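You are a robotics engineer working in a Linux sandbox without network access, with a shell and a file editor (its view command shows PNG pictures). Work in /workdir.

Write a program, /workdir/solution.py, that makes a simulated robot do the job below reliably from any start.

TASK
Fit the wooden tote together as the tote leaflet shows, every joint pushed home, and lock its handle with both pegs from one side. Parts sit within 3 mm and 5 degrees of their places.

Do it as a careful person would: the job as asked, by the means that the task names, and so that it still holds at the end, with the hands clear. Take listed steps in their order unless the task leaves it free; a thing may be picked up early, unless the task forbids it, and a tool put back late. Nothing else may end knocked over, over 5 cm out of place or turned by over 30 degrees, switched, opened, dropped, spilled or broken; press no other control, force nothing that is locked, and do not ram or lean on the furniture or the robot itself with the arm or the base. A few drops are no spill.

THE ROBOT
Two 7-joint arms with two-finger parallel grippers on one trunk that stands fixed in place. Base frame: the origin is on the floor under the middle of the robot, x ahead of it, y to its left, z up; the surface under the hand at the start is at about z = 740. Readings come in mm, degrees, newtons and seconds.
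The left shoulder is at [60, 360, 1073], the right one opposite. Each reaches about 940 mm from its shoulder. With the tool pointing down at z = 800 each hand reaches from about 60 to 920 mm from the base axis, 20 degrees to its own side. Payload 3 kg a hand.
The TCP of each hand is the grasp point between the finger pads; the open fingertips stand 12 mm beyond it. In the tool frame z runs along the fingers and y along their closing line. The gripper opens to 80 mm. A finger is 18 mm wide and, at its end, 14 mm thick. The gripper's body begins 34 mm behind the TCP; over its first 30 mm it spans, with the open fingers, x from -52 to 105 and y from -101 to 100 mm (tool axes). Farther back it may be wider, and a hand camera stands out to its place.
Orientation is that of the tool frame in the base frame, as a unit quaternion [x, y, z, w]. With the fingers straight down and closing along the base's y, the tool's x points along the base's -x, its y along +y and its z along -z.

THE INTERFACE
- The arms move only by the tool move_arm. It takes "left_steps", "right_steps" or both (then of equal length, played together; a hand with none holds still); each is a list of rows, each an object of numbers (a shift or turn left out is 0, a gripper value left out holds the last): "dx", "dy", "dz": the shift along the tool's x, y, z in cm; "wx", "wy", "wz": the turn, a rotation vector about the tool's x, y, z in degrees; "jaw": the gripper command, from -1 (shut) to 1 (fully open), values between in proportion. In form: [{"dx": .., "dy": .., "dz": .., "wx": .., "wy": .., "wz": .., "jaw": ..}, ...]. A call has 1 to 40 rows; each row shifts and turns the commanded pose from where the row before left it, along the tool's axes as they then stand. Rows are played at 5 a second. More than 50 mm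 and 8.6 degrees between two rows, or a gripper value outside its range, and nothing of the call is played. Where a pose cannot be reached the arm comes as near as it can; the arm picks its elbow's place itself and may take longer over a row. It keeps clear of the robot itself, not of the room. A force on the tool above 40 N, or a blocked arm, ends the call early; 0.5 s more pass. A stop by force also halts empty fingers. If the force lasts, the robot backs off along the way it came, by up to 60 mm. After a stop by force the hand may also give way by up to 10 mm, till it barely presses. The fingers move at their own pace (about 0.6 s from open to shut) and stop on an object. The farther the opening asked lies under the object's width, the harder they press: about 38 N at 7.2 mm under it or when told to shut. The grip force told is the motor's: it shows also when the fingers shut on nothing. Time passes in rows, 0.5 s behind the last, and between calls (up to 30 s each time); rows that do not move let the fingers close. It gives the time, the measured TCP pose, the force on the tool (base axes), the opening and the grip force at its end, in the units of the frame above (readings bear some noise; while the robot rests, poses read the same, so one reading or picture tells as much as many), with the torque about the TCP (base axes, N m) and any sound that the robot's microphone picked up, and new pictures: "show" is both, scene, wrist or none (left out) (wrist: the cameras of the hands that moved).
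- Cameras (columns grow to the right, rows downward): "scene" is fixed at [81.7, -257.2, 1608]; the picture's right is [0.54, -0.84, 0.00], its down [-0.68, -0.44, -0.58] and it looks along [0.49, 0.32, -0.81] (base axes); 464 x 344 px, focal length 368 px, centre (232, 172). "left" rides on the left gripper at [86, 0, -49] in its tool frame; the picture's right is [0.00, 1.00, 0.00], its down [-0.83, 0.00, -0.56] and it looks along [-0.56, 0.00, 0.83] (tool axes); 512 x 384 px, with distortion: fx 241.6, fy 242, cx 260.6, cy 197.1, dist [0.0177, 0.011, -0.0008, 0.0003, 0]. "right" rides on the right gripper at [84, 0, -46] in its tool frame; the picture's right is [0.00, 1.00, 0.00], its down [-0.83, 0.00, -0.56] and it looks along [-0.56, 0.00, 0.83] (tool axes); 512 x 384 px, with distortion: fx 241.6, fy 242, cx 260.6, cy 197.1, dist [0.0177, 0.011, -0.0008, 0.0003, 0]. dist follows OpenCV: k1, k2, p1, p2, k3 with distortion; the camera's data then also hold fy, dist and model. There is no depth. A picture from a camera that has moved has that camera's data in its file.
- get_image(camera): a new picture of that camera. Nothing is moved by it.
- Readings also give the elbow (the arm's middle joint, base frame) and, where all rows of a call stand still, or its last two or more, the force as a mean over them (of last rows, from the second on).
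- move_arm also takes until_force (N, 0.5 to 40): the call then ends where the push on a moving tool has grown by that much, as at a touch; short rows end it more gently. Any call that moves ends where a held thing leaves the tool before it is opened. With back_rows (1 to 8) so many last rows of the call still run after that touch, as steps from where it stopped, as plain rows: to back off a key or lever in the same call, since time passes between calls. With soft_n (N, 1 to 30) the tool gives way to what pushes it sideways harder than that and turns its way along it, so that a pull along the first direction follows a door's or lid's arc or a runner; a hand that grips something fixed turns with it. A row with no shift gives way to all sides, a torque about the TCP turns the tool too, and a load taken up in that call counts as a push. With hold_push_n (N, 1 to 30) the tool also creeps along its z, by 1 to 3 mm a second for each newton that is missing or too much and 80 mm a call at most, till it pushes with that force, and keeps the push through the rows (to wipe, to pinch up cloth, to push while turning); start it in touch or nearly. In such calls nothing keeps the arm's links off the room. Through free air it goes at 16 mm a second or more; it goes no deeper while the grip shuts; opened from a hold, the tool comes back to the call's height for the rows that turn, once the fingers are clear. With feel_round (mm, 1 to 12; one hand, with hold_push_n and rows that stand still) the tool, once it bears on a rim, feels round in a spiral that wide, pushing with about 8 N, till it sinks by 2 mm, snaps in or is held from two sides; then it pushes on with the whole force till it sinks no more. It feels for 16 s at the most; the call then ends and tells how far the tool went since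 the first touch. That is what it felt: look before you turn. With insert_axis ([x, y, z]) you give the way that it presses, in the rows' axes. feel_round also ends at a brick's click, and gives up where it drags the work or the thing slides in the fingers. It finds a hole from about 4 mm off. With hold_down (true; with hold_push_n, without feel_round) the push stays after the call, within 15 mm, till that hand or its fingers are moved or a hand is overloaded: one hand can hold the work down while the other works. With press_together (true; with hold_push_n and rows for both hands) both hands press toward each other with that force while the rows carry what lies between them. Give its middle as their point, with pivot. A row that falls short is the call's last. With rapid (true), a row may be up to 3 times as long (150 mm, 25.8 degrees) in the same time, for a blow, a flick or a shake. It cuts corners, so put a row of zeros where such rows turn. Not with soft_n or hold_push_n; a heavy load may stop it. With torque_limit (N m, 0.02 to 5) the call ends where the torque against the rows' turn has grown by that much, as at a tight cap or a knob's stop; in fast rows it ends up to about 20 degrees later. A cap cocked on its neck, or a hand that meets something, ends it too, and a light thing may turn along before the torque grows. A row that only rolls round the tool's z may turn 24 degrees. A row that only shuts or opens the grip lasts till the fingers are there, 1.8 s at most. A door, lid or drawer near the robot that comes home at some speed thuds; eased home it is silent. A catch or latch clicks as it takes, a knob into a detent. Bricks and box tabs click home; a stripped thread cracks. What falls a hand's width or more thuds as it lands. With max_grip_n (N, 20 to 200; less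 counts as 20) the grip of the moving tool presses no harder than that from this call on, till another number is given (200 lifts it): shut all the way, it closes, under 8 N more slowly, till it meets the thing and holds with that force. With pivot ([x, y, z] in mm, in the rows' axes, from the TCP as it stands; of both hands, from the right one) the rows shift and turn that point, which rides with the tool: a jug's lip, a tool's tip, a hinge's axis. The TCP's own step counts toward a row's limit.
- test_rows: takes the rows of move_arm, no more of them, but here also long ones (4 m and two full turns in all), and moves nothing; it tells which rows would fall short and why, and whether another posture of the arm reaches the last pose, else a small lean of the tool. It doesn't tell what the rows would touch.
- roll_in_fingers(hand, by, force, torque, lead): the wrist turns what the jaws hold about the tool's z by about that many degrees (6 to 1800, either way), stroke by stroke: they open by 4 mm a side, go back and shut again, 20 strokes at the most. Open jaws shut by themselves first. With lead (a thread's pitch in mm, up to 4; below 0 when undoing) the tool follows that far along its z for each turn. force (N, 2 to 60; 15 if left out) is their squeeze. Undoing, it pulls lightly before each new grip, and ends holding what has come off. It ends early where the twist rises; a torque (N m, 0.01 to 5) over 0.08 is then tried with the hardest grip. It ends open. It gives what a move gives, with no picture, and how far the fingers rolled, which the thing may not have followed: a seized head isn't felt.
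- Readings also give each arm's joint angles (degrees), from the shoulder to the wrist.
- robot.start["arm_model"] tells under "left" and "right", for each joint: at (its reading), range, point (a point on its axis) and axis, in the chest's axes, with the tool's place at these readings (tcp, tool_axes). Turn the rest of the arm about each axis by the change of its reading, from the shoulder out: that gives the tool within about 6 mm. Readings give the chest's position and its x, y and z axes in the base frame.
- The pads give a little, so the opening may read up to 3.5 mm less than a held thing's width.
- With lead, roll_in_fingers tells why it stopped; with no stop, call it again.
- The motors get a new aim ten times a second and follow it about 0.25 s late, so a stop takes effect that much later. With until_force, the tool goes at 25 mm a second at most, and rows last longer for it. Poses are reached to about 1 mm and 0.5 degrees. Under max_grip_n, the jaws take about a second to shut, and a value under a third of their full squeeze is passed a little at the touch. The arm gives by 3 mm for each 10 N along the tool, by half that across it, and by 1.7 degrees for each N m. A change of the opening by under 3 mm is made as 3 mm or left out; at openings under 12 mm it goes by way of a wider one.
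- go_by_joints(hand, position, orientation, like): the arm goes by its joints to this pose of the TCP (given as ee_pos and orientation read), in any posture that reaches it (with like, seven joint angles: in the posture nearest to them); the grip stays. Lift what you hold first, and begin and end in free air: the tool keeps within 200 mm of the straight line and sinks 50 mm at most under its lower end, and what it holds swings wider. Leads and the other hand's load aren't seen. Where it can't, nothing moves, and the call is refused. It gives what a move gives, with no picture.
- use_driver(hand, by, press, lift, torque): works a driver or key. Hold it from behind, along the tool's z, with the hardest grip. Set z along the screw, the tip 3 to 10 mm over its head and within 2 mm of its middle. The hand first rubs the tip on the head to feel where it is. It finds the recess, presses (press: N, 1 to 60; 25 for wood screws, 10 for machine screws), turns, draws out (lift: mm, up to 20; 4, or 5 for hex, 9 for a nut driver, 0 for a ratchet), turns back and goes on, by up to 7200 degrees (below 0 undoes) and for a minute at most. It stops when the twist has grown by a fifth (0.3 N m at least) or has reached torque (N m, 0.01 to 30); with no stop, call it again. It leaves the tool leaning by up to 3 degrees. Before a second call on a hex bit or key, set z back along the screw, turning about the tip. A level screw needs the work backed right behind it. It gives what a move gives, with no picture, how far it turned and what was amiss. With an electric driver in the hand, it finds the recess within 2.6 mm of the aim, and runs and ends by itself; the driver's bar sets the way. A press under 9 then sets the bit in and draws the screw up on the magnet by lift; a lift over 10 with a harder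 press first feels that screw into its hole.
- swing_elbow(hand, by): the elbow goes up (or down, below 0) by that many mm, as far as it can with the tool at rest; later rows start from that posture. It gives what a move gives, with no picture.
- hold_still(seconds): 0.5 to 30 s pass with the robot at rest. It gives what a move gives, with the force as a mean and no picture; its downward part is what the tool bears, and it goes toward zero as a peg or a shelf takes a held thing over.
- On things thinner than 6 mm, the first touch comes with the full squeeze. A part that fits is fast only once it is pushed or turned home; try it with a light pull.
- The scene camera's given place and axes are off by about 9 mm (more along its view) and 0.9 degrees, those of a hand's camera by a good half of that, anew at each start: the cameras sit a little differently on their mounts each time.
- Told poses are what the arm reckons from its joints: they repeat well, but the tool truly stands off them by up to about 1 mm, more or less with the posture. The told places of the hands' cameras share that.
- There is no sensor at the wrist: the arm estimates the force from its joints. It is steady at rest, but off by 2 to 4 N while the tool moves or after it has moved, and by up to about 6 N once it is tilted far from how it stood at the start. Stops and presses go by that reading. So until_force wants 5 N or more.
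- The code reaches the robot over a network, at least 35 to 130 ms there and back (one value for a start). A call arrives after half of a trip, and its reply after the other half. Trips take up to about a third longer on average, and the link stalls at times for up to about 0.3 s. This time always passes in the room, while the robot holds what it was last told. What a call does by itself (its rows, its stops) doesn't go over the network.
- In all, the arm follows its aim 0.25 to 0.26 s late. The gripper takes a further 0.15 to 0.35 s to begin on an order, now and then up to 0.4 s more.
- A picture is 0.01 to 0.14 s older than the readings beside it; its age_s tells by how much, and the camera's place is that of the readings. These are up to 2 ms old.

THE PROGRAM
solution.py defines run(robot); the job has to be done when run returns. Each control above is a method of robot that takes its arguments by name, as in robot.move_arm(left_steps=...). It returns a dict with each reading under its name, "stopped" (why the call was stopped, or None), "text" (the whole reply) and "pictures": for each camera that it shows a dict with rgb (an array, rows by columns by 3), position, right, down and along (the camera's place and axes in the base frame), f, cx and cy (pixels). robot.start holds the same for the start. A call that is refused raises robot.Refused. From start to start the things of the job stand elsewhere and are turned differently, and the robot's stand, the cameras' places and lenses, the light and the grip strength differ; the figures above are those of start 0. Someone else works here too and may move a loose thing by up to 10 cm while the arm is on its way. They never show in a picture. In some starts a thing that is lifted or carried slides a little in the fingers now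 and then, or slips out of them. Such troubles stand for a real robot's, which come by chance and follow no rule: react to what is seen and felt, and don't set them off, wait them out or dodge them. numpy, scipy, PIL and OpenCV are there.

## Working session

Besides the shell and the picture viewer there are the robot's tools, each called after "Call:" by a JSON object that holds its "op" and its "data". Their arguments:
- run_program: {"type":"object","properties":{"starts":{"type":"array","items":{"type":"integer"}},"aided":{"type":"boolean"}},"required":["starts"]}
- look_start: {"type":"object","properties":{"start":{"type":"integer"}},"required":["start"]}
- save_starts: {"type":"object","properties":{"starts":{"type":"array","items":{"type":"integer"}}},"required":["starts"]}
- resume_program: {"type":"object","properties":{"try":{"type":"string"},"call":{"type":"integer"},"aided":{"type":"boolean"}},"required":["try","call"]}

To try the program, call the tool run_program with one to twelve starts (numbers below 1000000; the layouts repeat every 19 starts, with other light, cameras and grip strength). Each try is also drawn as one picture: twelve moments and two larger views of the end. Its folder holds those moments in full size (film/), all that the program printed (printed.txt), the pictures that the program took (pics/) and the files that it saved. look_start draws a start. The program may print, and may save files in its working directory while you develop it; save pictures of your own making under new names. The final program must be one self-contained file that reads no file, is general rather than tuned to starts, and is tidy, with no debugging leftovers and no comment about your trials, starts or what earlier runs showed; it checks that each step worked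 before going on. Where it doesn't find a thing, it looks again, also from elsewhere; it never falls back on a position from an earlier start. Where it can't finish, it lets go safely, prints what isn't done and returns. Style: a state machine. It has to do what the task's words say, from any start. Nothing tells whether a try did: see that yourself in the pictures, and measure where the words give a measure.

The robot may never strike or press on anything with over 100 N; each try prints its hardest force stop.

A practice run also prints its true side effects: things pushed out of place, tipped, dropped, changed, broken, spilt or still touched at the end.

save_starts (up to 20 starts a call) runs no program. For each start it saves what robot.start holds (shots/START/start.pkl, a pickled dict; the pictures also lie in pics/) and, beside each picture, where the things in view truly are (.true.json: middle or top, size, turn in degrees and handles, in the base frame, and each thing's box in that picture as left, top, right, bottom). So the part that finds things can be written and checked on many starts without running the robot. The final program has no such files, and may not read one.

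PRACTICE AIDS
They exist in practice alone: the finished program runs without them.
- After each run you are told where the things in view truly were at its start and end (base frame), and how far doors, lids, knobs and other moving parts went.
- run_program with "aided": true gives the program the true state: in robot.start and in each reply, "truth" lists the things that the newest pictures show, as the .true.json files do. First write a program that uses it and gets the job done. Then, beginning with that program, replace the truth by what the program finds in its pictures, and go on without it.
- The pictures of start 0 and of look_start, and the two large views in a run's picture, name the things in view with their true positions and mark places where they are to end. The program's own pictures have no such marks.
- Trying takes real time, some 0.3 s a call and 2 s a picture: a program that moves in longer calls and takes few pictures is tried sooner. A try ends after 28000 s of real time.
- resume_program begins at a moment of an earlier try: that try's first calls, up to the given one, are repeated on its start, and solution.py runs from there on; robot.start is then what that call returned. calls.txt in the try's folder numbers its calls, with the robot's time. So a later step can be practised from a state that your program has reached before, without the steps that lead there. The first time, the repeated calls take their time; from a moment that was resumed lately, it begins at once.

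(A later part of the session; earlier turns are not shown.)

```bash
cd /workdir; cat src/20_fit.py src/25_spot.py
```

```text
# ---------------------------------------------------------------- pictures and fitting

def finger_blocks(gap):
    """The two fingers in the tool frame."""
    parts = [(-9, 9, 0, 14, -8, 12), (-10, 10, 6, 22, -20, -4), (-11, 11, 0, 27, -36, -20)]
    return [block(x0, x1, *sorted((side * (gap / 2 + y0), side * (gap / 2 + y1))), z0, z1)
            for side in (-1, 1) for x0, x1, y0, y1, z0, z1 in parts]


PAINTS = {      # log red/green, log blue/green and log green, each less that of the table
    "table": [(0, 0, 0), (0.05, -0.1, -0.6)],
    "blue": [(-0.18, 0.32, -0.4), (-0.08, 0.18, -1.0)],
    "red": [(0.75, -0.07, -0.8)],
    "orange": [(0.37, -0.27, -0.1), (0.42, -0.3, -0.5)],
    "pine": [(0.19, -0.12, 0.2), (0.22, -0.2, -0.15)],
    "brown": [(0.33, -0.08, -0.7), (0.3, -0.12, -1.2)],
    "white": [(0.07, 0.1, 0.3)],
}


class View:
    """A picture of a hand camera, with the tool's pose and opening at that moment."""

    def __init__(self, arm, picture, tool, gap):
        self.arm, self.tool, self.rgb = arm, tool, picture["rgb"]
        self.focal = np.array([picture["f"], picture.get("fy", picture["f"])])
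        self.centre = np.array([picture["cx"], picture["cy"]]) - 0.5
        self.lens = np.array(picture.get("dist", np.zeros(5)), float)
        self.size = np.array(self.rgb.shape[1::-1])
        self.fingers = np.array(finger_blocks(gap)) + np.array([[-1.5], [1.5]])

    def tones(self):
        return cv2.GaussianBlur(16 * np.sqrt(self.rgb.astype(np.float32) + 4), (0, 0), 0.6)

    def paints(self):
        """For each pixel, the number of the nearest of PAINTS."""
        tint = np.log(cv2.blur(self.rgb, (2, 2)).astype(np.float32) + 4)
        tint = np.dstack([tint[..., 0] - tint[..., 1], tint[..., 2] - tint[..., 1], tint[..., 1]])
        table = tint[(np.abs(tint[..., 0] + 0.14) < 0.16) & (tint[..., 1] < -0.02) & (tint[..., 2] > 4.2)]
        tint -= np.median(table, 0) if len(table) > 5000 else (-0.06, -0.12, 5.0)
        weights = np.float32([1, 1, 0.04])
        return np.argmin([np.min([(tint - np.float32(shade)) ** 2 @ weights for shade in shades], 0) for shades in PAINTS.values()], 0).astype(np.int8)

    @property
    def camera(self):
        return self.tool @ self.arm.mount

    def pixels(self, local):
        """Pixels of points in the camera's frame."""
        depth = np.maximum(local[:, 2], 1e-3)
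        x, y = (local[:, 0] / depth).clip(-2, 2), (local[:, 1] / depth).clip(-2, 2)
        k1, k2, p1, p2, k3 = self.lens
        r2 = x * x + y * y
        gain = 1 + r2 * (k1 + r2 * (k2 + r2 * k3))
        bent = np.stack([x * gain + 2 * p1 * x * y + p2 * (r2 + 2 * x * x), y * gain + p1 * (r2 + 2 * y * y) + 2 * p2 * x * y], 1)
        return bent * self.focal + self.centre

    def project(self, points):
        """Pixels of points in the base frame, and which of them the picture holds clear of the fingers."""
        local = apply(inv(self.camera), points)
        pixels = self.pixels(local)
        shown = (local[:, 2] > 15) & (pixels > 3).all(1) & (pixels < self.size - 4).all(1)
        low = np.nonzero(shown & (pixels[:, 1] > 0.65 * self.size[1]))[0]
        eye = self.arm.mount[:3, 3]
        shown[low] = ~crosses(self.fingers, eye, apply(inv(self.tool), points[low]) - eye + 1e-6)
        return pixels, shown


class Thing:
    """Something in the room.  Its pose is given in the base frame, or in the tool frame while an arm holds it."""

    def __init__(self, kind, pose, holder=None):
        self.kind, self.shape, self.pose, self.holder = kind, SHAPES[kind], pose, holder

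    def place(self, view):
        if self.holder is None:
            return self.pose
        return (view.tool if view.arm is self.holder else self.holder.pose) @ self.pose


def visible_edges(view, thing, others):
    """Edge points of a thing that the view shows, and their directions, in the thing's frame."""
    pose, eye = thing.place(view), view.camera[:3, 3]
    points, ways = thing.shape.edges(apply(inv(pose), eye))
    world = apply(pose, points)
    shown = view.project(world)[1] & (world[:, 2] > TABLE - 4)
    for other in others:
        back, which = inv(other.place(view)), np.nonzero(shown)[0]
        slack = 0.35 if other is thing else -3 if other.holder and not thing.holder else 0.9
        shown[which] = ~other.shape.hides(apply(back, eye), apply(back, world[which]), slack)
    return points[shown], ways[shown]


def find_edges(tones, pixels, normals, reach):
    """Offset along each normal to the likeliest edge within reach pixels, and that edge's contrast."""
    steps = np.arange(-reach - 1, reach + 1.01, 0.5)
    across = normals[:, ::-1] * (-1, 1)
    profile = 0
    for aside in (-1.5, 0, 1.5):
        at = (pixels[:, None] + steps[:, None] * normals[:, None] + aside * across[:, None]).astype(np.float32)
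        profile = profile + cv2.remap(tones, at[..., 0], at[..., 1], cv2.INTER_LINEAR, borderMode=cv2.BORDER_REPLICATE) / 3
    slope = np.linalg.norm(profile[:, 2:] - profile[:, :-2], axis=2)
    peaks = (slope[:, 1:-1] >= slope[:, 2:]) & (slope[:, 1:-1] > slope[:, :-2])
    merit = np.sqrt(slope[:, 1:-1]) * peaks * np.exp(-(steps[2:-2] / reach) ** 2)
    best, rows = merit.argmax(1) + 1, np.arange(len(pixels))
    before, peak, after = slope[rows, best - 1], slope[rows, best], slope[rows, best + 1]
    fine = (0.5 * (before - after) / np.minimum(before - 2 * peak + after, -1e-6)).clip(-1, 1)
    return steps[best + 1] + 0.5 * fine, peak * (merit.max(1) > 0)


class Body:
    """Things that move as one in a fit.  play is how far they may stray in their frame (mm, then degrees)."""

    def __init__(self, things, play, frame=None):
        self.things = things
        self.frame = things[0].pose if frame is None else frame
        self.first = self.frame
        self.seats = [inv(self.frame) @ thing.pose for thing in things]
        self.play = np.r_[play[:3], np.radians(play[3:])]
        self.match = self.count = 0
        self.doubt = self.play

    def put(self, frame):
        self.frame = frame
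        for thing, seat in zip(self.things, self.seats):
            thing.pose = frame @ seat


COARSE = (12, 9, 7, 5, 4, 3, 2.5, 2, 2)
FINE = (5, 4, 3, 2.5, 2, 2)
MOUNT_PLAY = np.r_[6, 6, 12, np.radians([1, 1, 1])]


def fit(views, bodies, others=(), reaches=FINE, arms=()):
    """Move the bodies, and the cameras of the given arms on their mounts, till drawn and seen edges agree.

    Each body gets match (the share of its edge points that found their edge), count and doubt.
    """
    solids = {*others, *[thing for body in bodies for thing in body.things]}
    size = 6 * (len(bodies) + len(arms))
    shown = {}
    for round_, reach in enumerate(reaches):
        normal, pull = np.zeros((size, size)), np.zeros(size)
        for b, body in enumerate(bodies):
            found = total = 0
            for (v, view), (t, thing) in itertools.product(enumerate(views), enumerate(body.things)):
                if round_ % 3 == 0:
                    shown[b, v, t] = visible_edges(view, thing, solids)
                points, ways = shown[b, v, t]
                if not len(points):
                    continue
                seen = inv(view.camera) @ thing.place(view)
                local = apply(seen, points)
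                pixels = view.pixels(local)
                along = view.pixels(apply(seen, points + ways)) - pixels
                normals = unit(along)[:, ::-1] * (-1, 1)
                offset, contrast = find_edges(view.tones, pixels, normals, reach)
                long = np.linalg.norm(along, axis=1) * local[:, 2] > 0.25 * view.focal[0]
                weight = long * ((contrast - 2.5) / 6).clip(0, 1) / (1 + (offset / (0.22 * reach)) ** 2)
                found += (long * ((contrast - 2) / 2).clip(0, 1) * (np.abs(offset) < 1)).sum()
                total += long.sum()
                slope = normals * view.focal / local[:, 2:]
                slope = np.c_[slope, -(slope * local[:, :2]).sum(1) / local[:, 2]]
                own = slope @ (seen @ inv(body.seats[t]))[:3, :3]
                jacobian = np.zeros((len(points), size))
                jacobian[:, 6 * b:6 * b + 6] = np.c_[own, np.cross(apply(body.seats[t], points), own)]
                if view.arm in arms:
                    k = 6 * (len(bodies) + arms.index(view.arm))
                    jacobian[:, k:k + 6] = -np.c_[slope, np.cross(local, slope)]
                normal += jacobian.T @ (jacobian * weight[:, None])
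                pull += jacobian.T @ (weight * offset)
            body.match, body.count = found / max(total, 1), total
        strays = [(untwist(inv(body.first) @ body.frame), body.play) for body in bodies]
        strays += [(untwist(inv(arm.told_mount) @ arm.mount), MOUNT_PLAY) for arm in arms]
        stray, play = np.hstack([s for s, _ in strays]), np.hstack([p for _, p in strays]) + 1e-6
        spread = np.linalg.inv(normal + np.diag(play ** -2))
        step = (spread @ (pull - stray / play ** 2)).reshape(-1, 6)
        for body, move, doubt in zip(bodies, step, np.sqrt(np.diag(spread)).reshape(-1, 6)):
            body.put(body.frame @ twist(move))
            body.doubt = doubt
        for arm, move in zip(arms, step[len(bodies):]):
            arm.mount = arm.mount @ twist(move)


def edginess(view, body, frames, others):
    """For each of these frames of the body, how well its drawn edges lie on edges of its own paint."""
    total, count = np.zeros(len(frames)), 10
    for thing, seat in zip(body.things, body.seats):
        points, ways = visible_edges(view, thing, {*others, *body.things})
        if len(points):
            poses = inv(view.camera) @ thing.place(view) @ inv(thing.pose) @ np.array(frames) @ seat
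            first, second = [view.pixels((np.c_[at, np.ones(len(at))] @ poses[:, :3].transpose(0, 2, 1)).reshape(-1, 3)) for at in (points, points + ways)]
            normals = 2 * unit(second - first)[:, ::-1] * (-1, 1)
            layers = np.dstack([view.tones, np.float32(view.paints == list(PAINTS).index(thing.shape.paint))])
            one, two = [cv2.remap(layers, np.float32(at).reshape(len(frames), -1, 2), None, cv2.INTER_LINEAR, borderMode=cv2.BORDER_REPLICATE)
                        for at in (first - normals, first + normals)]
            total += (np.tanh(np.linalg.norm(one - two, axis=2) / 20) * (0.3 + np.maximum(one, two)[..., 3])).sum(1)
            count += len(points)
    return total / count


def best_fit(views, body, frames, others, tries=3, reaches=COARSE):
    """Fit the body from the likeliest few of these frames, and leave it where it fitted best."""
    best, origin = None, body.frame
    for k in np.argsort(-sum(edginess(view, body, frames, others) for view in views))[:tries]:
        body.first = frames[k]
        body.put(frames[k])
        fit(views, [body], others, reaches)
        merit = body.match * body.count / (body.count + 10)
        if best is None or merit > best[0]:
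            best = merit, body.frame, body.match, body.count
    _, frame, body.match, body.count = best
    body.put(frame)
    body.first = origin
    return body


# ---------------------------------------------------------------- searching the pictures

CELL = 4.0
WORKTOP = (280, 1000, -460, 860)        # the searched area: x from, to, y from, to


class Plan:
    """What some views show on level grids over an area of the table."""

    def __init__(self, views, area=WORKTOP):
        self.views, self.levels = views, {}
        self.xs, self.ys = np.arange(area[0], area[1], CELL), np.arange(area[2], area[3], CELL)

    def shares(self, paint, height):
        """For each cell at that height: the weight of the views that show the paint there, and of all that show the cell."""
        if height not in self.levels:
            cells = np.stack(np.meshgrid(self.xs, self.ys, height, indexing="ij"), -1).reshape(-1, 3)
            shares = np.zeros((len(PAINTS), len(cells)), np.float32)
            for view in self.views:
                pixels, shown = view.project(cells)
                columns, rows = np.rint(pixels[shown]).astype(int).T
                shares[view.paints[rows, columns], shown] += unit(view.camera[:3, 3] - cells[shown])[:, 2] ** 4
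            self.levels[height] = shares.reshape(-1, len(self.xs), len(self.ys))
        return self.levels[height][list(PAINTS).index(paint)], self.levels[height].sum(0)

    def spot(self, things, count=3):
        """Likely places of things that stand together: (score, shift and turn on the table), best first.

        The things are given as they would rest about the origin.  A place scores where the views show
        the paint of each top face on that face, and at least one view shows another paint beside it.
        """
        boxes = [(np.sort(apply(thing.pose, box), 0), "brown" if thing.kind == "lid" and k > 1 else thing.shape.paint)
                 for thing in things for k, box in enumerate(thing.shape.hull)]
        half = int(max(np.linalg.norm(np.abs(box[:, :2]).max(0)) for box, _ in boxes) / CELL) + 5
        steps = CELL * np.arange(-half, half + 1)
        cells = np.stack(np.meshgrid(steps, steps, indexing="ij"), -1)
        terms, covered, weight = [], np.zeros(cells.shape[:2], bool), 0
        for top, paint in sorted({(round(box[1, 2]), paint) for box, paint in boxes}, reverse=True):
            away = np.min([np.maximum(box[0, :2] - cells, cells - box[1, :2]).max(2) for box, own in boxes
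                           if own == paint and round(box[1, 2]) >= top], 0)
            inside, outside = (away <= 0) & ~covered, (away > 4) & (away < 16) & ~covered
            covered |= inside
            if inside.sum() > 15:
                painted, seen = self.shares(paint, top - 2)
                worth = np.float32(inside.sum() ** 0.25)
                terms.append((painted / (seen + 0.03), inside * worth / np.float32(inside.sum())))
                terms.append((-((painted + 0.02) / (seen + 0.04)) ** 3, outside * worth / np.float32(outside.sum())))
                weight += worth
        size = [cv2.getOptimalDFTSize(len(axis) + half) for axis in (self.xs, self.ys)]
        spectra = [fft.rfft2(evidence, size) for evidence, _ in terms]
        best, best_turn = np.full((len(self.xs), len(self.ys)), -1.0), 0
        for degrees in range(0, 360, 6):
            warp = cv2.getRotationMatrix2D((half, half), degrees + 180, 1)
            total = sum(spectrum * fft.rfft2(cv2.warpAffine(pattern, warp, pattern.shape), size) for spectrum, (_, pattern) in zip(spectra, terms))
            score = fft.irfft2(total, size)[half:half + len(self.xs), half:half + len(self.ys)] / weight
            best_turn, best = np.where(score > best, degrees, best_turn), np.maximum(score, best)
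        places = []
        for _ in range(count):
            i, j = np.unravel_index(best.argmax(), best.shape)
            places.append((best[i, j], shift(self.xs[i], self.ys[j]) @ turn(Z, best_turn[i, j])))
            best[max(i - 5, 0):i + 6, max(j - 5, 0):j + 6] = -1
        return places

    def wall(self):
        """How far to the left the table top is seen to reach."""
        table = self.shares("table", TABLE)[0] > 0
        return self.ys[np.nonzero(table.sum(0) > 20)[0].max(initial=0)]

    def leaflet(self):
        """How far ahead the foot of the leaflets stands."""
        painted, seen = self.shares("white", TABLE)
        white = ndimage.binary_opening(painted > 0.7 * seen, np.ones((3, 8))) & (self.xs[:, None] > 650)
        return self.xs[np.nonzero(white.sum(1) > 25)[0].min(initial=len(self.xs) - 1)] - CELL


def kit():
    """The things as they are laid out, in groups that stand together about the origin."""
    board = TABLE + 20
    return {
        "floor": [Thing("floor", shift(z=TABLE + 18))],
        "long stand": [Thing("long stand", shift(z=TABLE)), *[Thing("divider", shift(0, y, board)) for y in (-77, -27)],
                       *[Thing("end", shift(0, y, board)) for y in (25, 77)]],
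        "short stand": [Thing("short stand", shift(z=TABLE)), *[Thing("side", shift(0, y, board)) for y in (-26, 26)]],
        "peg rest": [Thing("peg rest", shift(z=TABLE)), *[Thing("peg", shift(-27, y, board)) for y in (-24.5, 24.5)]],
        "lid": [Thing("lid", shift(z=TABLE + 6))],
        "handle": [Thing("handle", shift(z=TABLE + 15))],
    }
```

```bash
cd /workdir; cat src/30_arm.py src/40_plan.py
```

```text
# ---------------------------------------------------------------- the arms

class Trouble(Exception):
    """A step did not go as planned."""


class Chain:
    """Kinematics of one arm."""

    def __init__(self, start, hand):
        model, axes, chest = start["arm_model"][hand], np.array(start["chest axes"]).T, np.array(start["chest position"])
        self.zero, self.limits = np.array(model["at"]), np.array(model["range"])
        self.points, self.axes = np.array(model["point"]) @ axes.T + chest, unit(np.array(model["axis"]) @ axes.T)
        self.tool = shift(*(axes @ model["tcp"] + chest))
        self.tool[:3, :3] = Rotation.from_matrix(axes @ np.array(model["tool_axes"]).T).as_matrix()

    def forward(self, joints):
        """The tool's pose, and a point and the axis of each joint."""
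        frame, points, axes = np.eye(4), np.empty((7, 3)), np.empty((7, 3))
        for k, angle in enumerate(np.radians(joints - self.zero)):
            points[k], axes[k] = apply(frame, self.points[k]), frame[:3, :3] @ self.axes[k]
            link = np.eye(4)
            link[:3, :3] = spin(self.axes[k] * angle)
            link[:3, 3] = self.points[k] - link[:3, :3] @ self.points[k]
            frame = frame @ link
        return frame @ self.tool, points, axes

    def solve(self, pose, joints, swivel):
        """Joint angles near the given ones that reach the pose with the third joint at swivel, or None."""
        for _ in range(30):
            tool, points, axes = self.forward(joints)
            miss = np.r_[pose[:3, 3] - tool[:3, 3], 300 * cv2.Rodrigues(pose[:3, :3] @ tool[:3, :3].T)[0].ravel(),
                         100 * np.radians(swivel - joints[2])]
            if np.linalg.norm(miss) < 0.5:
                return joints
            jacobian = np.vstack([np.cross(axes, tool[:3, 3] - points).T, 300 * axes.T, 100 * np.eye(7)[2]])
            step = np.degrees(np.linalg.solve(jacobian.T @ jacobian + 100 * np.eye(7), jacobian.T @ miss))
            moved = (joints + step * min(1, 30 / np.abs(step).max())).clip(self.limits[:, 0] + 2, self.limits[:, 1] - 2)
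            if np.abs(moved - joints).max() < 0.02:
                break
            joints = moved
        return None

    def postures(self, pose, swivel):
        """Elbow-up postures that reach the pose."""
        way = pose[:3, 3] - 210 * pose[:3, 2] - self.points[0]
        bearing = np.degrees(np.arctan2(way[1], way[0]))
        roll = heading(pose @ inv(DOWN)) - bearing
        for last in (roll - 360, roll, roll + 360):
            last *= self.axes[6, 2]
            if self.limits[6, 0] - 45 < last < self.limits[6, 1] + 45:
                guess = np.array([(bearing * self.axes[0, 2]) - 0.7 * swivel, 15, swivel, 110, 0, 55, last])
                joints = self.solve(pose, guess.clip(*self.limits.T), swivel)
                if joints is not None:
                    yield joints

    def strain(self, joints):
        """How awkward a posture is: near the joints' limits, stretched out or with the elbow swung aside."""
        room = np.minimum(joints - self.limits[:, 0], self.limits[:, 1] - joints)
        return (((20 - room).clip(0) / 8) ** 2).sum() + (max(0, 62 - joints[3]) / 10) ** 2 + (joints[2] / 40) ** 2 + (joints[4] / 90) ** 2


def camera_pose(picture):
    pose = shift(*picture["position"])
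    pose[:3, :3] = Rotation.from_matrix(np.array([picture[k] for k in ("right", "down", "along")]).T).as_matrix()
    return pose


class Arm:
    """One arm with its hand and camera.  pose is where the tool is, aim where it is told to be."""

    def __init__(self, robot, hand):
        self.robot, self.hand = robot, hand
        self.side = 1 if hand == "left" else -1
        self.chain = Chain(robot.start, hand)
        self.read(robot.start)
        self.aim = self.pose
        self.mount = self.told_mount = inv(self.pose) @ camera_pose(robot.start["pictures"][hand])
        self.load = None

    def read(self, reply):
        self.pose = shift(*reply[self.hand + "_ee_pos"])
        self.pose[:3, :3] = Rotation.from_quat(reply[self.hand + "_orientation"]).as_matrix()
        self.joints = np.array(reply[self.hand + "_joint angles"], float)
        self.gap = reply[self.hand + "_finger_gap"]
        self.force = np.array(reply[self.hand + "_force"], float)
        self.stopped = reply["stopped"]
        if self.stopped:
            self.aim = self.pose

    def view(self, reply):
        """The reply's picture.  The camera's axes are told more finely than the tool's, so they refine the pose."""
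        picture = reply["pictures"][self.hand]
        self.pose = self.pose.copy()
        self.pose[:3, :3] = camera_pose(picture)[:3, :3] @ self.told_mount[:3, :3].T
        return View(self, picture, self.pose, self.gap)

    def play(self, rows, **options):
        reply = self.robot.move_arm(**{self.hand + "_steps": rows}, **options)
        self.read(reply)
        return reply

    def look(self):
        return self.view(self.play([{}, {}], show="wrist"))

    def rows(self, target, step):
        """Rows along the straight line from the aim to the target."""
        way, angle = target[:3, 3] - self.aim[:3, 3], np.degrees(untwist(inv(self.aim) @ target)[3:])
        count = max(1, int(np.ceil(max(np.linalg.norm(way) / step, np.linalg.norm(angle) / min(6, step)))))
        rows, axes = [], self.aim[:3, :3]
        for _ in range(count):
            values = np.r_[axes.T @ way / 10, angle] / count
            rows.append(dict(zip(("dx", "dy", "dz", "wx", "wy", "wz"), map(float, values))))
            axes = axes @ spin(np.radians(angle) / count)
        return rows

    def path(self, targets, step=25.0, rest=0, **options):
        """Move in straight lines through the targets, step mm a row.  True if nothing stopped it."""
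        rows = []
        for target in targets:
            rows += self.rows(target, step)
            self.aim = target
        rows += [{}] * rest
        for first in range(0, len(rows), 40):
            self.play(rows[first:first + 40], **options)
            if self.stopped:
                return False
        return True

    def line(self, target, step=25.0, **options):
        return self.path([target], step, **options)

    def rest(self):
        """Stand still for a moment and give the force on the tool."""
        stopped = self.stopped
        self.play([{}, {}])
        self.stopped = stopped
        return self.force

    def settle(self, target):
        """Move to a near target with a last row that is large enough to be followed closely."""
        return self.path([shift(z=2) @ target @ turn(Z, 1.3)], 10) and self.line(target)

    def swing(self, target, joints):
        """Move by the joints into the given posture.  True if the arm got there."""
        try:
            self.read(self.robot.go_by_joints(hand=self.hand, position=target[:3, 3].tolist(), like=joints.tolist(),
                                              orientation=Rotation.from_matrix(target[:3, :3]).as_quat().tolist()))
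        except self.robot.Refused as why:
            log("    REFUSED", why, self.joints, joints, show(self.pose), show(target))
            return False
        self.aim = self.pose
        return not self.stopped

    def jaws(self, gap, **options):
        self.play([{"jaw": float(np.clip(gap / 40 - 1, -1, 1))}, {}, {}, {}], **options)


def gaze(arm, target, distance, bearing, slope):
    """Tool pose whose camera looks at the target along that bearing, slope degrees below the horizon."""
    camera = shift(*target) @ turn(Z, bearing) @ turn(Y, slope + 90) @ turn(Z, 90) @ shift(z=-distance)
    return camera @ inv(arm.mount)


# ---------------------------------------------------------------- planning

HAND_BODY = [block(-20, 20, -103, 103, -60, -34), block(-27, 27, -103, 103, -80, -60), block(-33, 33, -103, 103, -106, -80),
             block(-52, -20, -18, 18, -82, -41), block(74, 113, -14, 14, -86, -48), block(27, 86, -14, 14, -100, -70),
             block(-47, 47, -47, 47, -240, -106), block(-90, 90, -47, 47, -150, -112), block(-47, 47, -90, 90, -150, -112)]
LEAFLET_LEAN = np.radians(27)
AMPLE = 14.0        # a clearance beyond which more is no better


@functools.cache
def hand_shape(gap):
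    return Shape(None, HAND_BODY + finger_blocks(gap), pitch=8.0)


def clearance(shape, pose, things):
    """Least distance of a solid at that pose from the things, up to AMPLE."""
    least = AMPLE
    for thing in things:
        seen = inv(thing.pose) @ pose
        if np.linalg.norm(seen[:3, 3]) > shape.radius + thing.shape.radius + AMPLE:
            continue
        for solid, points in ((thing.shape, apply(seen, shape.points)), (shape, apply(inv(seen), thing.shape.points))):
            near = ((points > solid.bounds[0] - least) & (points < solid.bounds[1] + least)).all(1)
            least = solid.distance(points[near]).min(initial=least)
    return least


class Room:
    """What the arms have to keep clear of."""

    def __init__(self, wall, leaflet):
        self.wall, self.leaflet, self.things = wall, leaflet, []

    def free(self, points):
        """Least distance of the points from the wall and the leaflets."""
        x, y, z = points.T
        ahead = (self.leaflet - x) * np.cos(LEAFLET_LEAN) + (z - TABLE).clip(None, 360) * np.sin(LEAFLET_LEAN)
        return min(ahead.min(), self.wall - 8 - y.max())

    def hand_room(self, tool, gap, spare=()):
        """Clearance of the hand at that pose; the spare things are not counted."""
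        shape = hand_shape(round(gap))
        points = apply(tool, shape.points)
        things = [thing for thing in self.things if thing.holder is None and thing not in spare]
        return min(self.free(points), points[:, 2].min() - TABLE + 4, clearance(shape, tool, things))

    def arm_room(self, arm, joints):
        return self.free(arm.chain.forward(joints)[1][3:]) - 75

    def posture(self, arm, poses):
        """The easiest posture in which the arm passes through these poses: (strain, joints at the last pose)."""
        best = np.inf, None
        for swivel in (0, -30, 30):
            for joints in arm.chain.postures(poses[0], swivel):
                strain = 0
                for pose in poses:
                    joints = arm.chain.solve(pose, joints, swivel)
                    if joints is None or (room := self.arm_room(arm, joints)) < 0:
                        break
                    strain = max(strain, arm.chain.strain(joints) + (max(0, 40 - room) / 20) ** 2)
                else:
                    if strain < best[0]:
                        best = strain, joints
            if best[0] < 0.6:
                break
        return best


class Grip:
    """A way to hold a part: the tool's pose in the part's frame, and how the open hand stands off that as it closes."""

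    def __init__(self, point, yaw, tilt, width, opening, cost=0.0, aside=0, lean=0):
        self.tool = shift(*point) @ turn(Z, yaw) @ DOWN @ turn(Y, tilt)
        self.onset = self.tool @ shift(y=aside) @ turn(X, lean)
        self.width, self.opening = width, opening + 2 * abs(aside)
        self.cost = cost + (tilt / 35) ** 2 + abs(aside) / 12 + abs(lean) / 7
        self.name = point, yaw, tilt, aside, lean


def mirrored(pairs):
    return sorted({(side * a, side * b) for a, b in pairs for side in (-1, 1)})


TILTS = (-30, -15, 0, 15, 30)
GRIPS = {
    "end": [Grip((0, 0, 113), yaw, tilt, 60, 80) for yaw in (-90, 90) for tilt in TILTS],
    "side": [Grip((x, 0, 42), yaw, tilt, 12, 28, (x / 45) ** 2 + (tilt < 0)) for x in (-66, -16, 0, 16, 66) for yaw in (0, 180) for tilt in TILTS],
    "divider": [Grip((x * side, 0, 49), 90 - 90 * side, tilt, 12, 26, (x / 45) ** 2) for side in (-1, 1)
                for x, tilt in ((26, 45), (30, 40), (36, 35), (42, 30), (48, 25), (56, 20), (62, 15), (62, 10))],
    "lid": [Grip((0, 0, 22), yaw, tilt, 20, 40, 0, *offset) for yaw in range(0, 360, 15) for tilt in TILTS
            for offset in mirrored([(0, 0), (14, 0), (12, 10)])],
    "handle": [Grip((x, 0, 7), yaw, tilt, 26, 42, (x / 45) ** 2, *offset) for x in (-70, -35, 0, 35, 70) for yaw in (0, 180)
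               for tilt in (0, 20) for offset in mirrored([(0, 0), (10, 0), (18, 0), (6, 10), (14, 10), (6, 18), (14, 18)])],
    "peg": [Grip((-12 - tilt / 7, 0, 0), 180, tilt, 18, 28, 0, *offset) for tilt in (-15, 0, 15, 30)
            for offset in mirrored([(0, 0), (10, 0), (0, 10), (0, 20), (10, 10), (10, 20), (-10, 20)])],
}

ORDER = ("end", "side", "divider", "lid", "handle", "peg")
SEATS = {       # in the floor's frame
    "end": [shift(x) @ turn(Z, 90) for x in (-100, 100)],
    "side": [shift(0, y) for y in (-50, 50)],
    "divider": [shift(x) @ turn(Z, 90) for x in (-38, 38)],
    "lid": [shift(z=56)],
    "handle": [shift(z=120)],
    "peg": [shift(x, -30 * side, 120) @ turn(Z, 90 * side) for side in (-1, 1) for x in (-100, 100)],
}
TRAVEL = {"end": 17, "side": 56, "divider": 56, "lid": 6, "handle": 30, "peg": 63}      # from first touch to home
LEADS = {"end": (0, 0, -17), "side": (0, 0, 14), "divider": (0, 0, 14), "lid": (0, 0, -6), "handle": (0, 0, -15), "peg": (60, 0, 0)}


def short_of(kind, seat, distance):
    """A part's pose that far short of its seat."""
    return seat @ (shift(x=-distance) if kind == "peg" else shift(z=distance))


def cramp(room):
    return np.inf if room < 2.5 else 3 * ((AMPLE - room) / (AMPLE - 2.5)) ** 3


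def plan_move(room, arms, part, seat):
    """The cheapest way to bring the part to the seat, or None.

    It is (cost, arm, grip, the seat as the part will stand, how far above that it has to be let go).
    """
    kind, best = part.kind, (np.inf,)
    seats = [seat @ turn(Z, flip) for flip in ((0,) if kind == "peg" else (0, 180))]
    for grip in sorted(GRIPS[kind], key=lambda grip: grip.cost):
        if grip.cost > best[0]:
            break
        pick = grip.cost + cramp(room.hand_room(part.pose @ grip.onset, grip.opening, [part]))
        puts = [(*min((pick + short / 7 + cramp(room.hand_room(shift(z=short) @ seat @ grip.tool, grip.width + 8, [part]) + 3 * (kind == "peg")), short)
                      for short in ((10, 14, 18, 23) if kind == "divider" else (0,))), seat) for seat in seats if pick < best[0]]
        for arm in arms if any(put[0] < best[0] for put in puts) else ():
            reach = room.posture(arm, [shift(z=up) @ part.pose @ grip.onset for up in (0, 90)])[0]
            for cost, short, seat in puts:
                if cost + reach < best[0]:
                    way = [pose @ grip.tool for pose in (seat, shift(z=40) @ short_of(kind, seat, TRAVEL[kind]))]
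                    best = min(best, (cost + reach + room.posture(arm, way)[0], arm, grip, seat, short), key=lambda move: move[0])
    return best if len(best) > 1 else None
```

```bash
cd /workdir; cat src/50_job.py; cat dev/log.py dev/main.py dev/build.py
```

```text
# ---------------------------------------------------------------- the job

SURVEY = {      # what each camera looks at first: target, distance, bearing, slope
    "left": [((690, 200, TABLE), 430, 0, 66), ((660, 500, TABLE), 430, 45, 60), ((660, 60, TABLE), 400, -65, 60)],
    "right": [((720, -80, TABLE), 430, 0, 66), ((640, 160, TABLE), 400, 70, 60), ((640, -160, TABLE), 400, -35, 64)],
}
PARKED = {"left": shift(260, 400, 1340) @ DOWN, "right": shift(360, -420, 1150) @ DOWN}
STIFFNESS = 2.1     # of the arm, N/mm
TALLEST = TABLE + 160
ON_TABLE = np.array([15, 15, 0.5, 0.1, 0.1, 8])
WIDE = (16, 14, 12, 9, 7, 5, 4, 3, 2.5, 2, 2)


IN_HAND = np.array([4, 1, 4, 1, 4, 1])
ON_STAND = np.array([5, 5, 1, 0.5, 0.5, 4])
NUDGED = np.array([5, 5, 1, 0.3, 0.3, 3])



ACROSS = [(0, 0), (0, 0.6), (0, -0.6), (0.4, 0), (0, 1.2), (0, -1.2), (1.2, 0), (-1.2, 0), (1.2, 0.6), (-1.2, -0.6),
          (1.2, -0.6), (-1.2, 0.6), (0, 1.8), (0, -1.8)]
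ALONG = [(0, 0), (0.8, 0), (-0.8, 0), (0, 0.4), (0, -0.4), (1.6, 0), (-1.6, 0), (0.8, 0.4), (-0.8, -0.4), (2.4, 0), (-2.4, 0)]
AROUND = [(0, 0), *[radius * np.array([np.sin(angle), np.cos(angle)]) for radius, count in ((0.9, 5), (1.8, 9))
                    for angle in np.arange(count) * 4 * np.pi / count]]
LAP = [(56, 6, ACROSS), (28, -6, ALONG)]    # first into the slots, a little to one end; then along them till the notches meet
STAGES = {      # where edges meet on the way in: distance from home, shift along the joint before it, offsets to try
    "end": [(17, 0, ACROSS)], "side": LAP, "divider": LAP, "lid": [(6, 0, AROUND)], "handle": [],
    "peg": [(63, 0, AROUND), (42, 0, AROUND), (24, 0, AROUND)],
}


FORKING = [     # the handle's way into its forks; see tipped()
    [(-3.5, -3.5, -3.5, -4, -4, 0), (-3.5, -3.5, -3.5, -4, -8, 22), (-3.5, -3.5, -3.5, 4.5, -5, 22)],
    [(-3.5, 0, -3.5, 4.5, -5, 22)], [(2.5, 0, -3.5, 4.5, -5, 22)], [(2.5, 0.3, -3.5, 4.5, 4.5, 22)], [(2.5, 1, 1, 4.5, 4.5, 22)],
    [(2, 3, 3, 4.5, 4.5, 10), (1.5, 4, 4, 5, 5, 4), (1.5, 4.2, 4.2, 7, 7, 0)], [(0, 0, 0, 7, 7, 0)], [(0, 0, 0, 12, 12, 0)]]


def tipped(lead, side, along, across1, across2, depth1, depth2, roll):
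    """The handle's pose off its seat, rolled so that its lower edge on that side hangs lowest.

    The edge stands across toward that side, and depth deep, in the leading fork (1) and in the other (2).
    """
    edge = shift(0, 9 * side, -15)
    middle = shift(lead * along, side * (across1 + across2) / 2, TRAVEL["handle"] - (depth1 + depth2) / 2)
    slant = twist(np.array([0, 0, 0, 0, depth1 - depth2, side * (across1 - across2)]) * lead / 200)
    return middle @ edge @ slant @ turn(X, -side * roll) @ inv(edge)


class Job:
    """The state machine.  Each state is a method that returns the next state."""

    def __init__(self, robot):
        self.robot = robot
        self.arms = [Arm(robot, hand) for hand in HANDS]
        self.room = Room(540, 820)
        self.tote = []
        self.arm = self.part = self.grip = self.seat = None

    def run(self, state):
        troubles = 0
        while state:
            snapshot(self, state)
            try:
                state = state()
            except Trouble as trouble:
                log("Trouble:", trouble)
                troubles += 1
                state = self.align if "not go in" in str(trouble) and troubles < 4 else None

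    # ------------------------------------------------------------ moving about

    def outline(self, arm, tool):
        """Points on the hand and its load with the tool at that pose."""
        points = hand_shape(round(arm.gap)).points
        if arm.load:
            points = np.vstack([points, apply(arm.load.pose, arm.load.shape.points)])
        return apply(tool, points)

    def raised(self, arm, tool, joints, least):
        """A pose above the given one from which the arm can swing over everything, drawn in by least or more, and its joints."""
        rise = max(0, TALLEST + 45 - self.outline(arm, tool)[:, 2].min())
        inward = unit((arm.chain.points[0] - tool[:3, 3]) * (1, 1, 0))
        for pull in range(least, 200, 15):
            pose = shift(*(pull * inward + rise * Z)) @ tool
            found = arm.chain.solve(pose, joints, joints[2])
            if found is not None and found[3] > 45:
                return pose, found
        raise Trouble("no room to lift the hand")

    def swing_room(self, arm, first, last):
        """Least distance of the hand and its load from the wall and the leaflets on a way by the joints."""
        return min(self.room.free(self.outline(arm, arm.chain.forward(joints)[0])) for joints in np.linspace(first, last, 12))

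    def travel(self, arm, target, joints):
        """Lift the hand, swing it over to above the target and lower it there."""
        here = arm.aim
        for pull in (0, 60, 120):
            (start, first), (over, last) = self.raised(arm, here, arm.joints, pull), self.raised(arm, target, joints, pull)
            if self.swing_room(arm, first, last) < 12 and pull < 120:
                continue
            if apart(start, arm.aim)[0] > 10 and not arm.path([shift(z=start[2, 3] - arm.aim[2, 3]) @ arm.aim, start][-1 - bool(pull):], 30):
                raise Trouble("the hand was stopped as it rose")
            if arm.swing(over, last):
                break
        else:
            raise Trouble("the arm did not get over")
        if not arm.path([shift(z=over[2, 3] - target[2, 3]) @ target, target][-1 - bool(pull):], 30):
            raise Trouble("the hand was stopped as it came down")

    def go(self, arm, target):
        _, joints = self.room.posture(arm, [target])
        if joints is None:
            raise Trouble("out of reach")
        self.travel(arm, target, joints)

    def park(self, arm):
        if apart(arm.aim, PARKED[arm.hand])[0] > 20:
            self.go(arm, PARKED[arm.hand])

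    def other(self, arm):
        return self.arms[1 - self.arms.index(arm)]

    # ------------------------------------------------------------ finding the things

    def survey(self):
        views = [arm.view(self.robot.start) for arm in self.arms]
        for arm in self.arms:
            self.park(self.other(arm))
            for sight in SURVEY[arm.hand]:
                self.go(arm, gaze(arm, *sight))
                views.append(arm.look())
        bodies = []
        for name, group in kit().items():
            plan = Plan(views)
            _, place = plan.spot(group, 1)[0]
            bodies.append(Body([Thing(thing.kind, place @ thing.pose) for thing in group], ON_TABLE, place @ shift(z=TABLE)))
            fit(views, bodies[-1:], self.room.things, WIDE if name == "floor" else COARSE, self.arms if name == "floor" else ())
            self.room.things += bodies[-1].things
        fit(views, bodies, (), COARSE, self.arms)
        log("survey", [round(b.match, 2) for b in bodies], [untwist(inv(a.told_mount) @ a.mount)[:3] for a in self.arms])
        self.room.wall, self.room.leaflet = plan.wall(), plan.leaflet()
        log("wall", self.room.wall, self.room.leaflet)
        self.tote = bodies[0].things[:]
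        return self.choose

    def loose(self, kind):
        return [thing for thing in self.room.things if thing.kind == kind and thing not in self.tote]

    def choose(self):
        kind = next((kind for kind in ORDER if self.loose(kind)), None)
        if kind is None:
            return self.finish
        floor = self.tote[0].pose
        taken = [inv(floor) @ thing.pose for thing in self.tote if thing.kind == kind]
        seats = [seat for seat in SEATS[kind] if all(apart(seat, pose)[0] > 65 for pose in taken)]
        if kind == "peg" and taken:
            seats = [seat for seat in seats if apart(seat, taken[0])[1] < 20 or seat[1, 3] * taken[0][1, 3] > 0]
        parts = self.loose(kind)
        moves = {(p, s): plan_move(self.room, self.arms, part, floor @ seat) for p, part in enumerate(parts) for s, seat in enumerate(seats)}
        best = None
        for order in itertools.permutations(range(len(seats)), len(parts)):
            if kind == "peg" and len({seats[s][1, 3] for s in order}) > 1:
                continue
            costs = [moves[p, s][0] if moves[p, s] else 100 for p, s in enumerate(order)]
            p = int(np.argmin(costs))
            if best is None or sum(costs) < best[0]:
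                best = sum(costs), parts[p], moves[p, order[p]]
        _, self.part, move = best
        if move is None:
            raise Trouble(f"no way to bring the {kind}")
        cost, self.arm, self.grip, seat = move
        self.seat = inv(floor) @ seat
        log("choose", kind, self.arm.hand, round(cost, 1), self.grip.name)
        return self.fetch

    # ------------------------------------------------------------ taking a part

    def fetch(self):
        arm, part, grip = self.arm, self.part, self.grip
        self.park(self.other(arm))
        arm.jaws(grip.opening)
        _, joints = self.room.posture(arm, [shift(z=up) @ part.pose @ grip.onset for up in (0, 90)])
        self.travel(arm, shift(z=90) @ part.pose @ grip.onset, joints)
        views = []
        for up in (90, 35):
            if views:
                arm.line(shift(z=up) @ part.pose @ grip.onset)
            views.append(arm.look())
            body = Body([part], ON_TABLE if part.kind in ("lid", "handle") else ON_STAND)
            fit(views, [body], self.room.things, COARSE)
            log("  see", part.kind, views[-1].id, told(body), check(part))
            if body.match < 0.45:
                raise Trouble(f"the {part.kind} is not where it was")
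        if not arm.line(part.pose @ grip.onset, 10, until_force=12):
            raise Trouble(f"the fingers met something at the {part.kind}")
        arm.jaws(0)
        log("  gap", arm.gap, arm.force)
        if abs(arm.gap - grip.width) > 3:
            raise Trouble(f"the fingers missed the {part.kind}")
        part.pose, part.holder, arm.load = inv(grip.tool), arm, part
        if not (arm.line(shift(z=40) @ arm.aim, 10) and arm.line(shift(z=50) @ arm.aim)):
            raise Trouble(f"the {part.kind} stuck as it was lifted")
        self.in_hand(arm, arm.look())
        return self.bring

    def in_hand(self, arm, view):
        part = arm.load
        down = view.tool[2, :3]
        slides = [shift(*-down * slide) @ turn(Y, pivot) for slide in range(0, 26, 2) for pivot in np.arange(-24, 25, 1.5)]
        body = Body([part], IN_HAND, np.eye(4))
        fit([view], [body], self.room.things, COARSE)
        if body.match < 0.75:
            best_fit([view], body, slides, self.room.things)
        log("  in hand", view.id, told(body), arm.gap)
        if arm.gap < self.grip.width - 4:
            raise Trouble(f"the {part.kind} slipped out")

    # ------------------------------------------------------------ fitting a part

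    def sight(self, views):
        views.append(self.arm.look())
        self.in_hand(self.arm, views[-1])
        tote = Body(self.tote, NUDGED)
        fit(views, [tote], self.room.things, COARSE if len(views) == 1 else FINE)
        log("  tote", told(tote), check(self.tote[0]))
        if tote.match < 0.6:
            raise Trouble("the tote is not where it was")

    def tool_for(self, distance, up=0):
        """The tool's pose with the held part that far short of its seat."""
        return shift(z=up) @ short_of(self.part.kind, self.tote[0].pose @ self.seat, distance) @ inv(self.part.pose)

    def overlook(self):
        """A pose above the seat from which the camera looks down on the nearer joint."""
        kind = self.part.kind
        tool = self.tool_for(TRAVEL[kind] + (10 if kind == "peg" else 5), 50)
        aside = 65 * self.near_side() * self.joint_axes()[:, 1] if kind == "handle" else 0
        return shift(*unit(tool[:3, 0] * (1, 1, 0)) * (40 if kind in ("side", "handle") else 0) + aside) @ tool

    def near_side(self):
        """1 if the arm's shoulder lies on the positive side across the joint, else -1."""
        return np.sign(apply(inv(self.tote[0].pose @ self.seat), self.arm.chain.points[0])[1])

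    def bring(self):
        travel = TRAVEL[self.part.kind]
        _, joints = self.room.posture(self.arm, [self.tool_for(0), self.tool_for(travel, 40)])
        self.travel(self.arm, self.overlook(), joints)
        return self.align

    def align(self):
        arm, hover = self.arm, TRAVEL[self.part.kind] + (6 if self.part.kind == "peg" else 12)
        views = []
        if apart(arm.aim, self.overlook())[0] > 5:
            arm.path([self.tool_for(hover, 43), self.overlook()])
        self.sight(views)
        arm.path([self.tool_for(hover, 43), shift(z=2) @ self.tool_for(hover) @ turn(Z, 1.3)], 15)
        arm.line(self.tool_for(hover))
        for _ in range(2):
            self.sight(views)
            miss = untwist(inv(arm.pose) @ self.tool_for(hover))
            log("  askew", miss * [1, 1, 1, 57, 57, 57])
            if np.degrees(np.linalg.norm(miss[3:])) < 0.3:
                break
            arm.settle(arm.aim @ twist(miss))
        return self.start_peg if self.part.kind == "peg" else self.insert

    def joint_axes(self):
        """Columns: along the joint, across it, and out of it."""
        axes = (self.tote[0].pose @ self.seat)[:3, :3]
        return axes @ np.array([Y, Z, -X]).T if self.part.kind == "peg" else axes

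    def tip(self):
        """How far the leading end of the held part stands from home, in the joint's axes."""
        lead = np.array(LEADS[self.part.kind])
        return (apply(self.arm.pose @ self.part.pose, lead) - apply(self.tote[0].pose @ self.seat, lead)) @ self.joint_axes()

    def insert(self):
        arm, kind, axes = self.arm, self.part.kind, self.joint_axes()
        for distance in (6, 3):
            arm.line(shift(*axes @ ((0, 0, TRAVEL[kind] + distance) - self.tip() + BIAS.get(kind, 0))) @ arm.aim, 8)
        home, idle = shift(*axes[:, 2] * -self.tip()[2]) @ arm.aim, arm.rest()
        log("    from", self.tip()); torque0 = arm.torque

        def advance(*stops, **options):
            """Aim the tip at these places in turn.  True if it got to the last one freely."""
            arm.path([shift(*axes @ stop) @ home for stop in stops], 5, rest=2, **options)
            lag = self.tip()[2] - stops[-1][2] + (arm.force - idle) @ axes[:, 2] / STIFFNESS
            log("    ", np.array(stops[-1]), self.tip(), ((arm.force - idle) @ axes).round(1), (arm.torque - torque0) @ axes, round(lag, 1))
            return not arm.stopped and lag < 2.3

        aside = np.zeros(2)
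        if kind == "handle":
            seat = self.tote[0].pose @ self.seat
            lead, side = np.sign(arm.pose[:3, 0] @ seat[:3, 0]), self.near_side()
            for way in FORKING:
                arm.path([seat @ tipped(lead, side, *stop) @ inv(seat) @ home for stop in way], 4, rest=2)
                log("    roll", way[-1], self.tip(), ((arm.force - idle) @ axes).round(1))
            self.in_hand(arm, arm.look())
        for catch, along, taps in STAGES[kind]:
            stops = [(*aside, catch + 4)] if catch < TRAVEL[kind] else []
            for aside in aside + (along, 0) + np.array(taps):
                if advance(*stops, (*aside, catch + 2), (*aside, catch - 3.7)) and (catch < 10 or advance((*aside, catch - 9))):
                    break
                stops = [(*aside, catch + 3)]
            else:
                arm.line(shift(*axes[:, 2] * (TRAVEL[kind] + 10)) @ home, 8)
                raise Trouble(f"the {kind} did not go in")
        if kind == "peg":
            arm.look()
        if not advance((*aside, max(self.grip.short, 2)), until_force=10):
            log("    NOT FREE")
        if not self.grip.short:
            advance((*aside, -8 if kind != "peg" else -2))
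            if self.tip()[2] > 2:
                raise Trouble(f"the {kind} did not go home")
            advance((*aside, 0))
        return self.release

    def gauge(self, fork, travel):
        """Look at the fork, which may have given way or sprung back by up to travel mm, and find where it stands."""
        view, body = self.arm.look(), Body([fork], np.array([1, 1, 1, 0.3, 1, 2]))
        frames = [fork.pose @ shift(x, y, z) for x in np.arange(min(travel, 0) - 1.6, max(travel, 0) + 1.7, 0.4)
                  for y in np.arange(-2, 2.1, 0.4) for z in (-1.6, -0.8, 0, 0.8)]
        best_fit([view], body, frames, [self.part, *[thing for thing in self.tote if thing.kind in ("side", "handle")]], 4, FINE)
        if self.arm.load:
            fit([view], [Body([self.part], np.array([1, 0.5, 1, 0.5, 2, 0.5]), np.eye(4))], [fork], FINE)
        self.told = f"{view.id} {body.match:.2f} {untwist(inv(self.tote[0].pose @ self.seat) @ fork.pose)[:3].round(1)}"
        return view

    def start_peg(self):
        arm, seat = self.arm, self.tote[0].pose @ self.seat
        fork, start, held = Thing("fork", seat), arm.aim, self.part.pose
        aim = apply(inv(seat) @ arm.pose @ held, 63 * X) * X

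        def advance(*depths, travel):
            """Move the tip to these depths behind the mouth; gives where it then stands from the mouth."""
            arm.path([shift(*seat[:3, :3] @ ((mouth + depth) * X - aim)) @ start for depth in depths], 4)
            self.gauge(fork, travel)
            tip = apply(inv(fork.pose) @ arm.pose @ self.part.pose, 63 * X)
            log("    tip", depths[-1], self.told, tip.round(1), (arm.force @ seat[:3, :3]).round(1))
            return tip

        mouth = 0
        for rise in (0, -1.3, 1.3, -2.6):
            for _ in range(4):
                miss = (advance(-12, -2, travel=-5) - (0, 0, rise)) * (0, 1, 1)
                mouth = apply(inv(seat), fork.pose[:3, 3])[0]
                if np.linalg.norm(miss) < 0.5:
                    break
                aim = aim + 0.8 * miss
            depth = -2
            for stop in (4, 9, 16):
                before, depth = depth, advance(stop, travel=stop - depth)[0]
                if depth < 0.8 or depth < before + 2:
                    break
            else:
                self.seat_now = fork
                return self.push_peg
        raise Trouble("the peg does not go in")

    def push_peg(self):
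        arm, part, fork = self.arm, self.part, self.seat_now
        way = fork.pose[:3, 0] * (1, 1, 0)
        arm.jaws(28)
        part.pose, part.holder, arm.load = arm.pose @ part.pose, None, None
        out = -apply(inv(fork.pose), part.pose[:3, 3])[0]
        arm.line(shift(*way * -17) @ arm.aim, 8)
        arm.jaws(0)
        home = shift(*way * (out + 5)) @ arm.aim
        for stop in (40, 30, 18, 8, 0, -2):
            arm.line(shift(*way * -stop) @ home, 4)
            part.pose = fork.pose @ shift(-max(stop, 0))
            view = self.gauge(fork, 10)
            peg = Body([part], np.array([4, 1, 1, 0.1, 2, 2]))
            best_fit([view], peg, [fork.pose @ shift(-max(stop, 0) - d) for d in np.arange(-3, 12, 0.5)], [fork])
            log("    pushed", stop, self.told, round(peg.match, 2), peg.count, (untwist(inv(fork.pose) @ part.pose) * [1, 1, 1, 57, 57, 57]).round(1), (arm.force @ fork.pose[:3, :3]).round(1))
        arm.line(shift(*way * -8) @ arm.aim, 8)
        return self.release

    def release(self):
        arm, part = self.arm, self.part
        if arm.load:
            arm.jaws(self.grip.width + 8)
        part.pose, part.holder, arm.load = self.tote[0].pose @ self.seat, None, None
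        self.tote.append(part)
        arm.line(shift(z=70) @ arm.aim, 15)
        view, body, rest = arm.look(), Body([part], np.array([2, 2, 5, 2, 2, 2])), Body(self.tote[:-1], NUDGED)
        fit([view], [body, rest], self.room.things, COARSE)
        log("  seated", view.id, told(body), told(rest), check(part))
        part.pose = self.tote[0].pose @ self.seat
        return self.choose

    def finish(self):
        for arm in self.arms:
            self.park(arm)
# ---- dev instrumentation
import pickle as _pk, time as _tm, traceback as _tb, base64 as _b64
_LOG=open('log.txt','w'); _VIEWS=[]; _T0=_tm.time(); _N=[0]; _TRUE={}; _SNAP={}; BIAS={}; _NOW=[0]
np.set_printoptions(precision=2,suppress=True,linewidth=220)
def log(*a): print(*a,file=_LOG,flush=True)
def show(T): return f"{T[:3,3].round(2)} yaw {heading(T):.2f} tilt {np.degrees(T[2,:2]).round(2)}"
def told(b): return f"m {b.match:.2f}/{b.count} {(untwist(inv(b.first)@b.frame)*[1,1,1,57,57,57]).round(1)}"
_NAMES={'peg':'locking peg','long stand':'long board stand','short stand':'short board stand','peg rest':'peg rest'}
def check(t):
    P=t.pose if t.holder is None else t.holder.pose@t.pose
    c=apply(P,t.shape.bounds.mean(0)); L=[np.array(x['centre']) for x in _TRUE.get('now',[]) if x['name']==_NAMES.get(t.kind,'tote '+t.kind)]
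    return 'true-est '+str(min((p-c for p in L),key=np.linalg.norm).round(1)) if L else ''
_view0=Arm.view
def _view(self,reply):
    v=_view0(self,reply)
    v.id=len(_VIEWS); p=dict(reply['pictures'][self.hand]); p['rgb']=cv2.imencode('.png',p['rgb'])[1]
    tr=reply.get('truth'); _TRUE['now']=tr if isinstance(tr,list) else sum((x if isinstance(x,list) else x.get('things',[]) for x in tr.values()),[]) if tr else []
    _VIEWS.append(dict(hand=self.hand,picture=p,tool=v.tool,gap=self.gap,told=self.told_mount,mount=getattr(self,'mount',self.told_mount).copy(),joints=self.joints,truth=_TRUE['now'],t=reply.get('time_s'),
        things=[(t.kind,t.place(v)) for t in _JOB[0].room.things] if _JOB else []))
    return v
Arm.view=_view; _JOB=[]
def dump(): _pk.dump(_VIEWS,open('views.pkl','wb')); _pk.dump(_SNAP,open('snap.pkl','wb'))
_read0=Arm.read
def _read(self,reply):
    _read0(self,reply); _NOW[0]=reply['time_s']; self.torque=np.array(reply[self.hand+'_ft_torque'])
    t=reply.get('text','')
    for l in t.split('\n'):
        if 'click' in l or 'thud' in l or 'sound' in l: log('    SOUND',l[:200])
    if reply.get('stopped'): log('    STOP',self.hand,reply['stopped'][:150])
Arm.read=_read
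def snapshot(J,state):
    _JOB[:]=[J]; T=J.room.things
    log(f'== {state.__name__} t={_NOW[0]} real={_tm.time()-_T0:.0f}')
    ix=lambda t: T.index(t) if t in T else None
    _SNAP[_NOW[0]]=dict(state=state.__name__,wall=(J.room.wall,J.room.leaflet),tote=[ix(t) for t in J.tote],part=ix(J.part),seat=J.seat,
        grip=J.grip and dict(vars(J.grip)),arm=J.arm and J.arms.index(J.arm),
        things=[(t.kind,t.pose,t.holder and J.arms.index(t.holder)) for t in T],
        arms=[dict(aim=a.aim,mount=a.mount,told_mount=a.told_mount,chain=dict(vars(a.chain)),load=ix(a.load)) for a in J.arms])
def restore(robot,blob):
    S=_pk.loads(_b64.b64decode(blob)); J=Job.__new__(Job); J.robot=robot; J.arms=[]
    for h,d in zip(HANDS,S['arms']):
        a=Arm.__new__(Arm); a.robot,a.hand,a.side=robot,h,1 if h=='left' else -1; a.read(robot.start); vars(a).update(d)
        a.chain=Chain.__new__(Chain); vars(a.chain).update(d['chain']); J.arms.append(a)
    A=J.arms; Job.__init__(J,robot,A) if Job.__init__.__code__.co_argcount>2 else None
    J.room=Room(*S['wall']); T=J.room.things=[Thing(k,p,None if h is None else A[h]) for k,p,h in S['things']]
    g=lambda i: None if i is None else T[i]
    for a in A: a.load=g(a.load)
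    J.tote=[T[i] for i in S['tote']]; J.part=g(S['part']); J.seat=S['seat']; J.arm=None if S['arm'] is None else A[S['arm']]; J.grip=None
    if S['grip']: J.grip=Grip.__new__(Grip); vars(J.grip).update(S['grip'])
    _JOB[:]=[J]
    return J,getattr(J,S['state'])
def run(robot):
    try:
        if robot.start['time_s']>1: J,st=restore(robot,BLOBS[min(BLOBS,key=lambda t:abs(t-robot.start['time_s']))])
        else: J=Job(robot); st=J.survey
        if 'experiment' in globals(): experiment(J,st)
        else: J.run(st)
    except Exception: log(_tb.format_exc())
    log('END',_NOW[0]); dump()
"""build.py [extra.py] [run:time ...]"""
import sys,glob,pickle,base64,os
os.chdir('/workdir'); a=sys.argv[1:]
s=''.join(open(f).read() for f in sorted(glob.glob('src/*.py')))+open('dev/log.py').read()
if a and a[0].endswith('.py'): s+=open(a.pop(0)).read()
blobs={}
for x in a:
    run,t=x.split(':')
    S=pickle.load(open(f'runs/{run}/snap.pkl','rb')); t=min(S,key=lambda u:abs(u-float(t))); blobs[t]=base64.b64encode(pickle.dumps(S[t])).decode()
    print(run,S[t]['state'],t,'call',min((l.split() for l in open(f'runs/{run}/calls.txt')),key=lambda l:abs(float(l[1])-t))[0])
open('solution.py','w').write(s+f'BLOBS={blobs!r}\n'+open('dev/main.py').read()); compile(open('solution.py').read(),'s','exec')
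```

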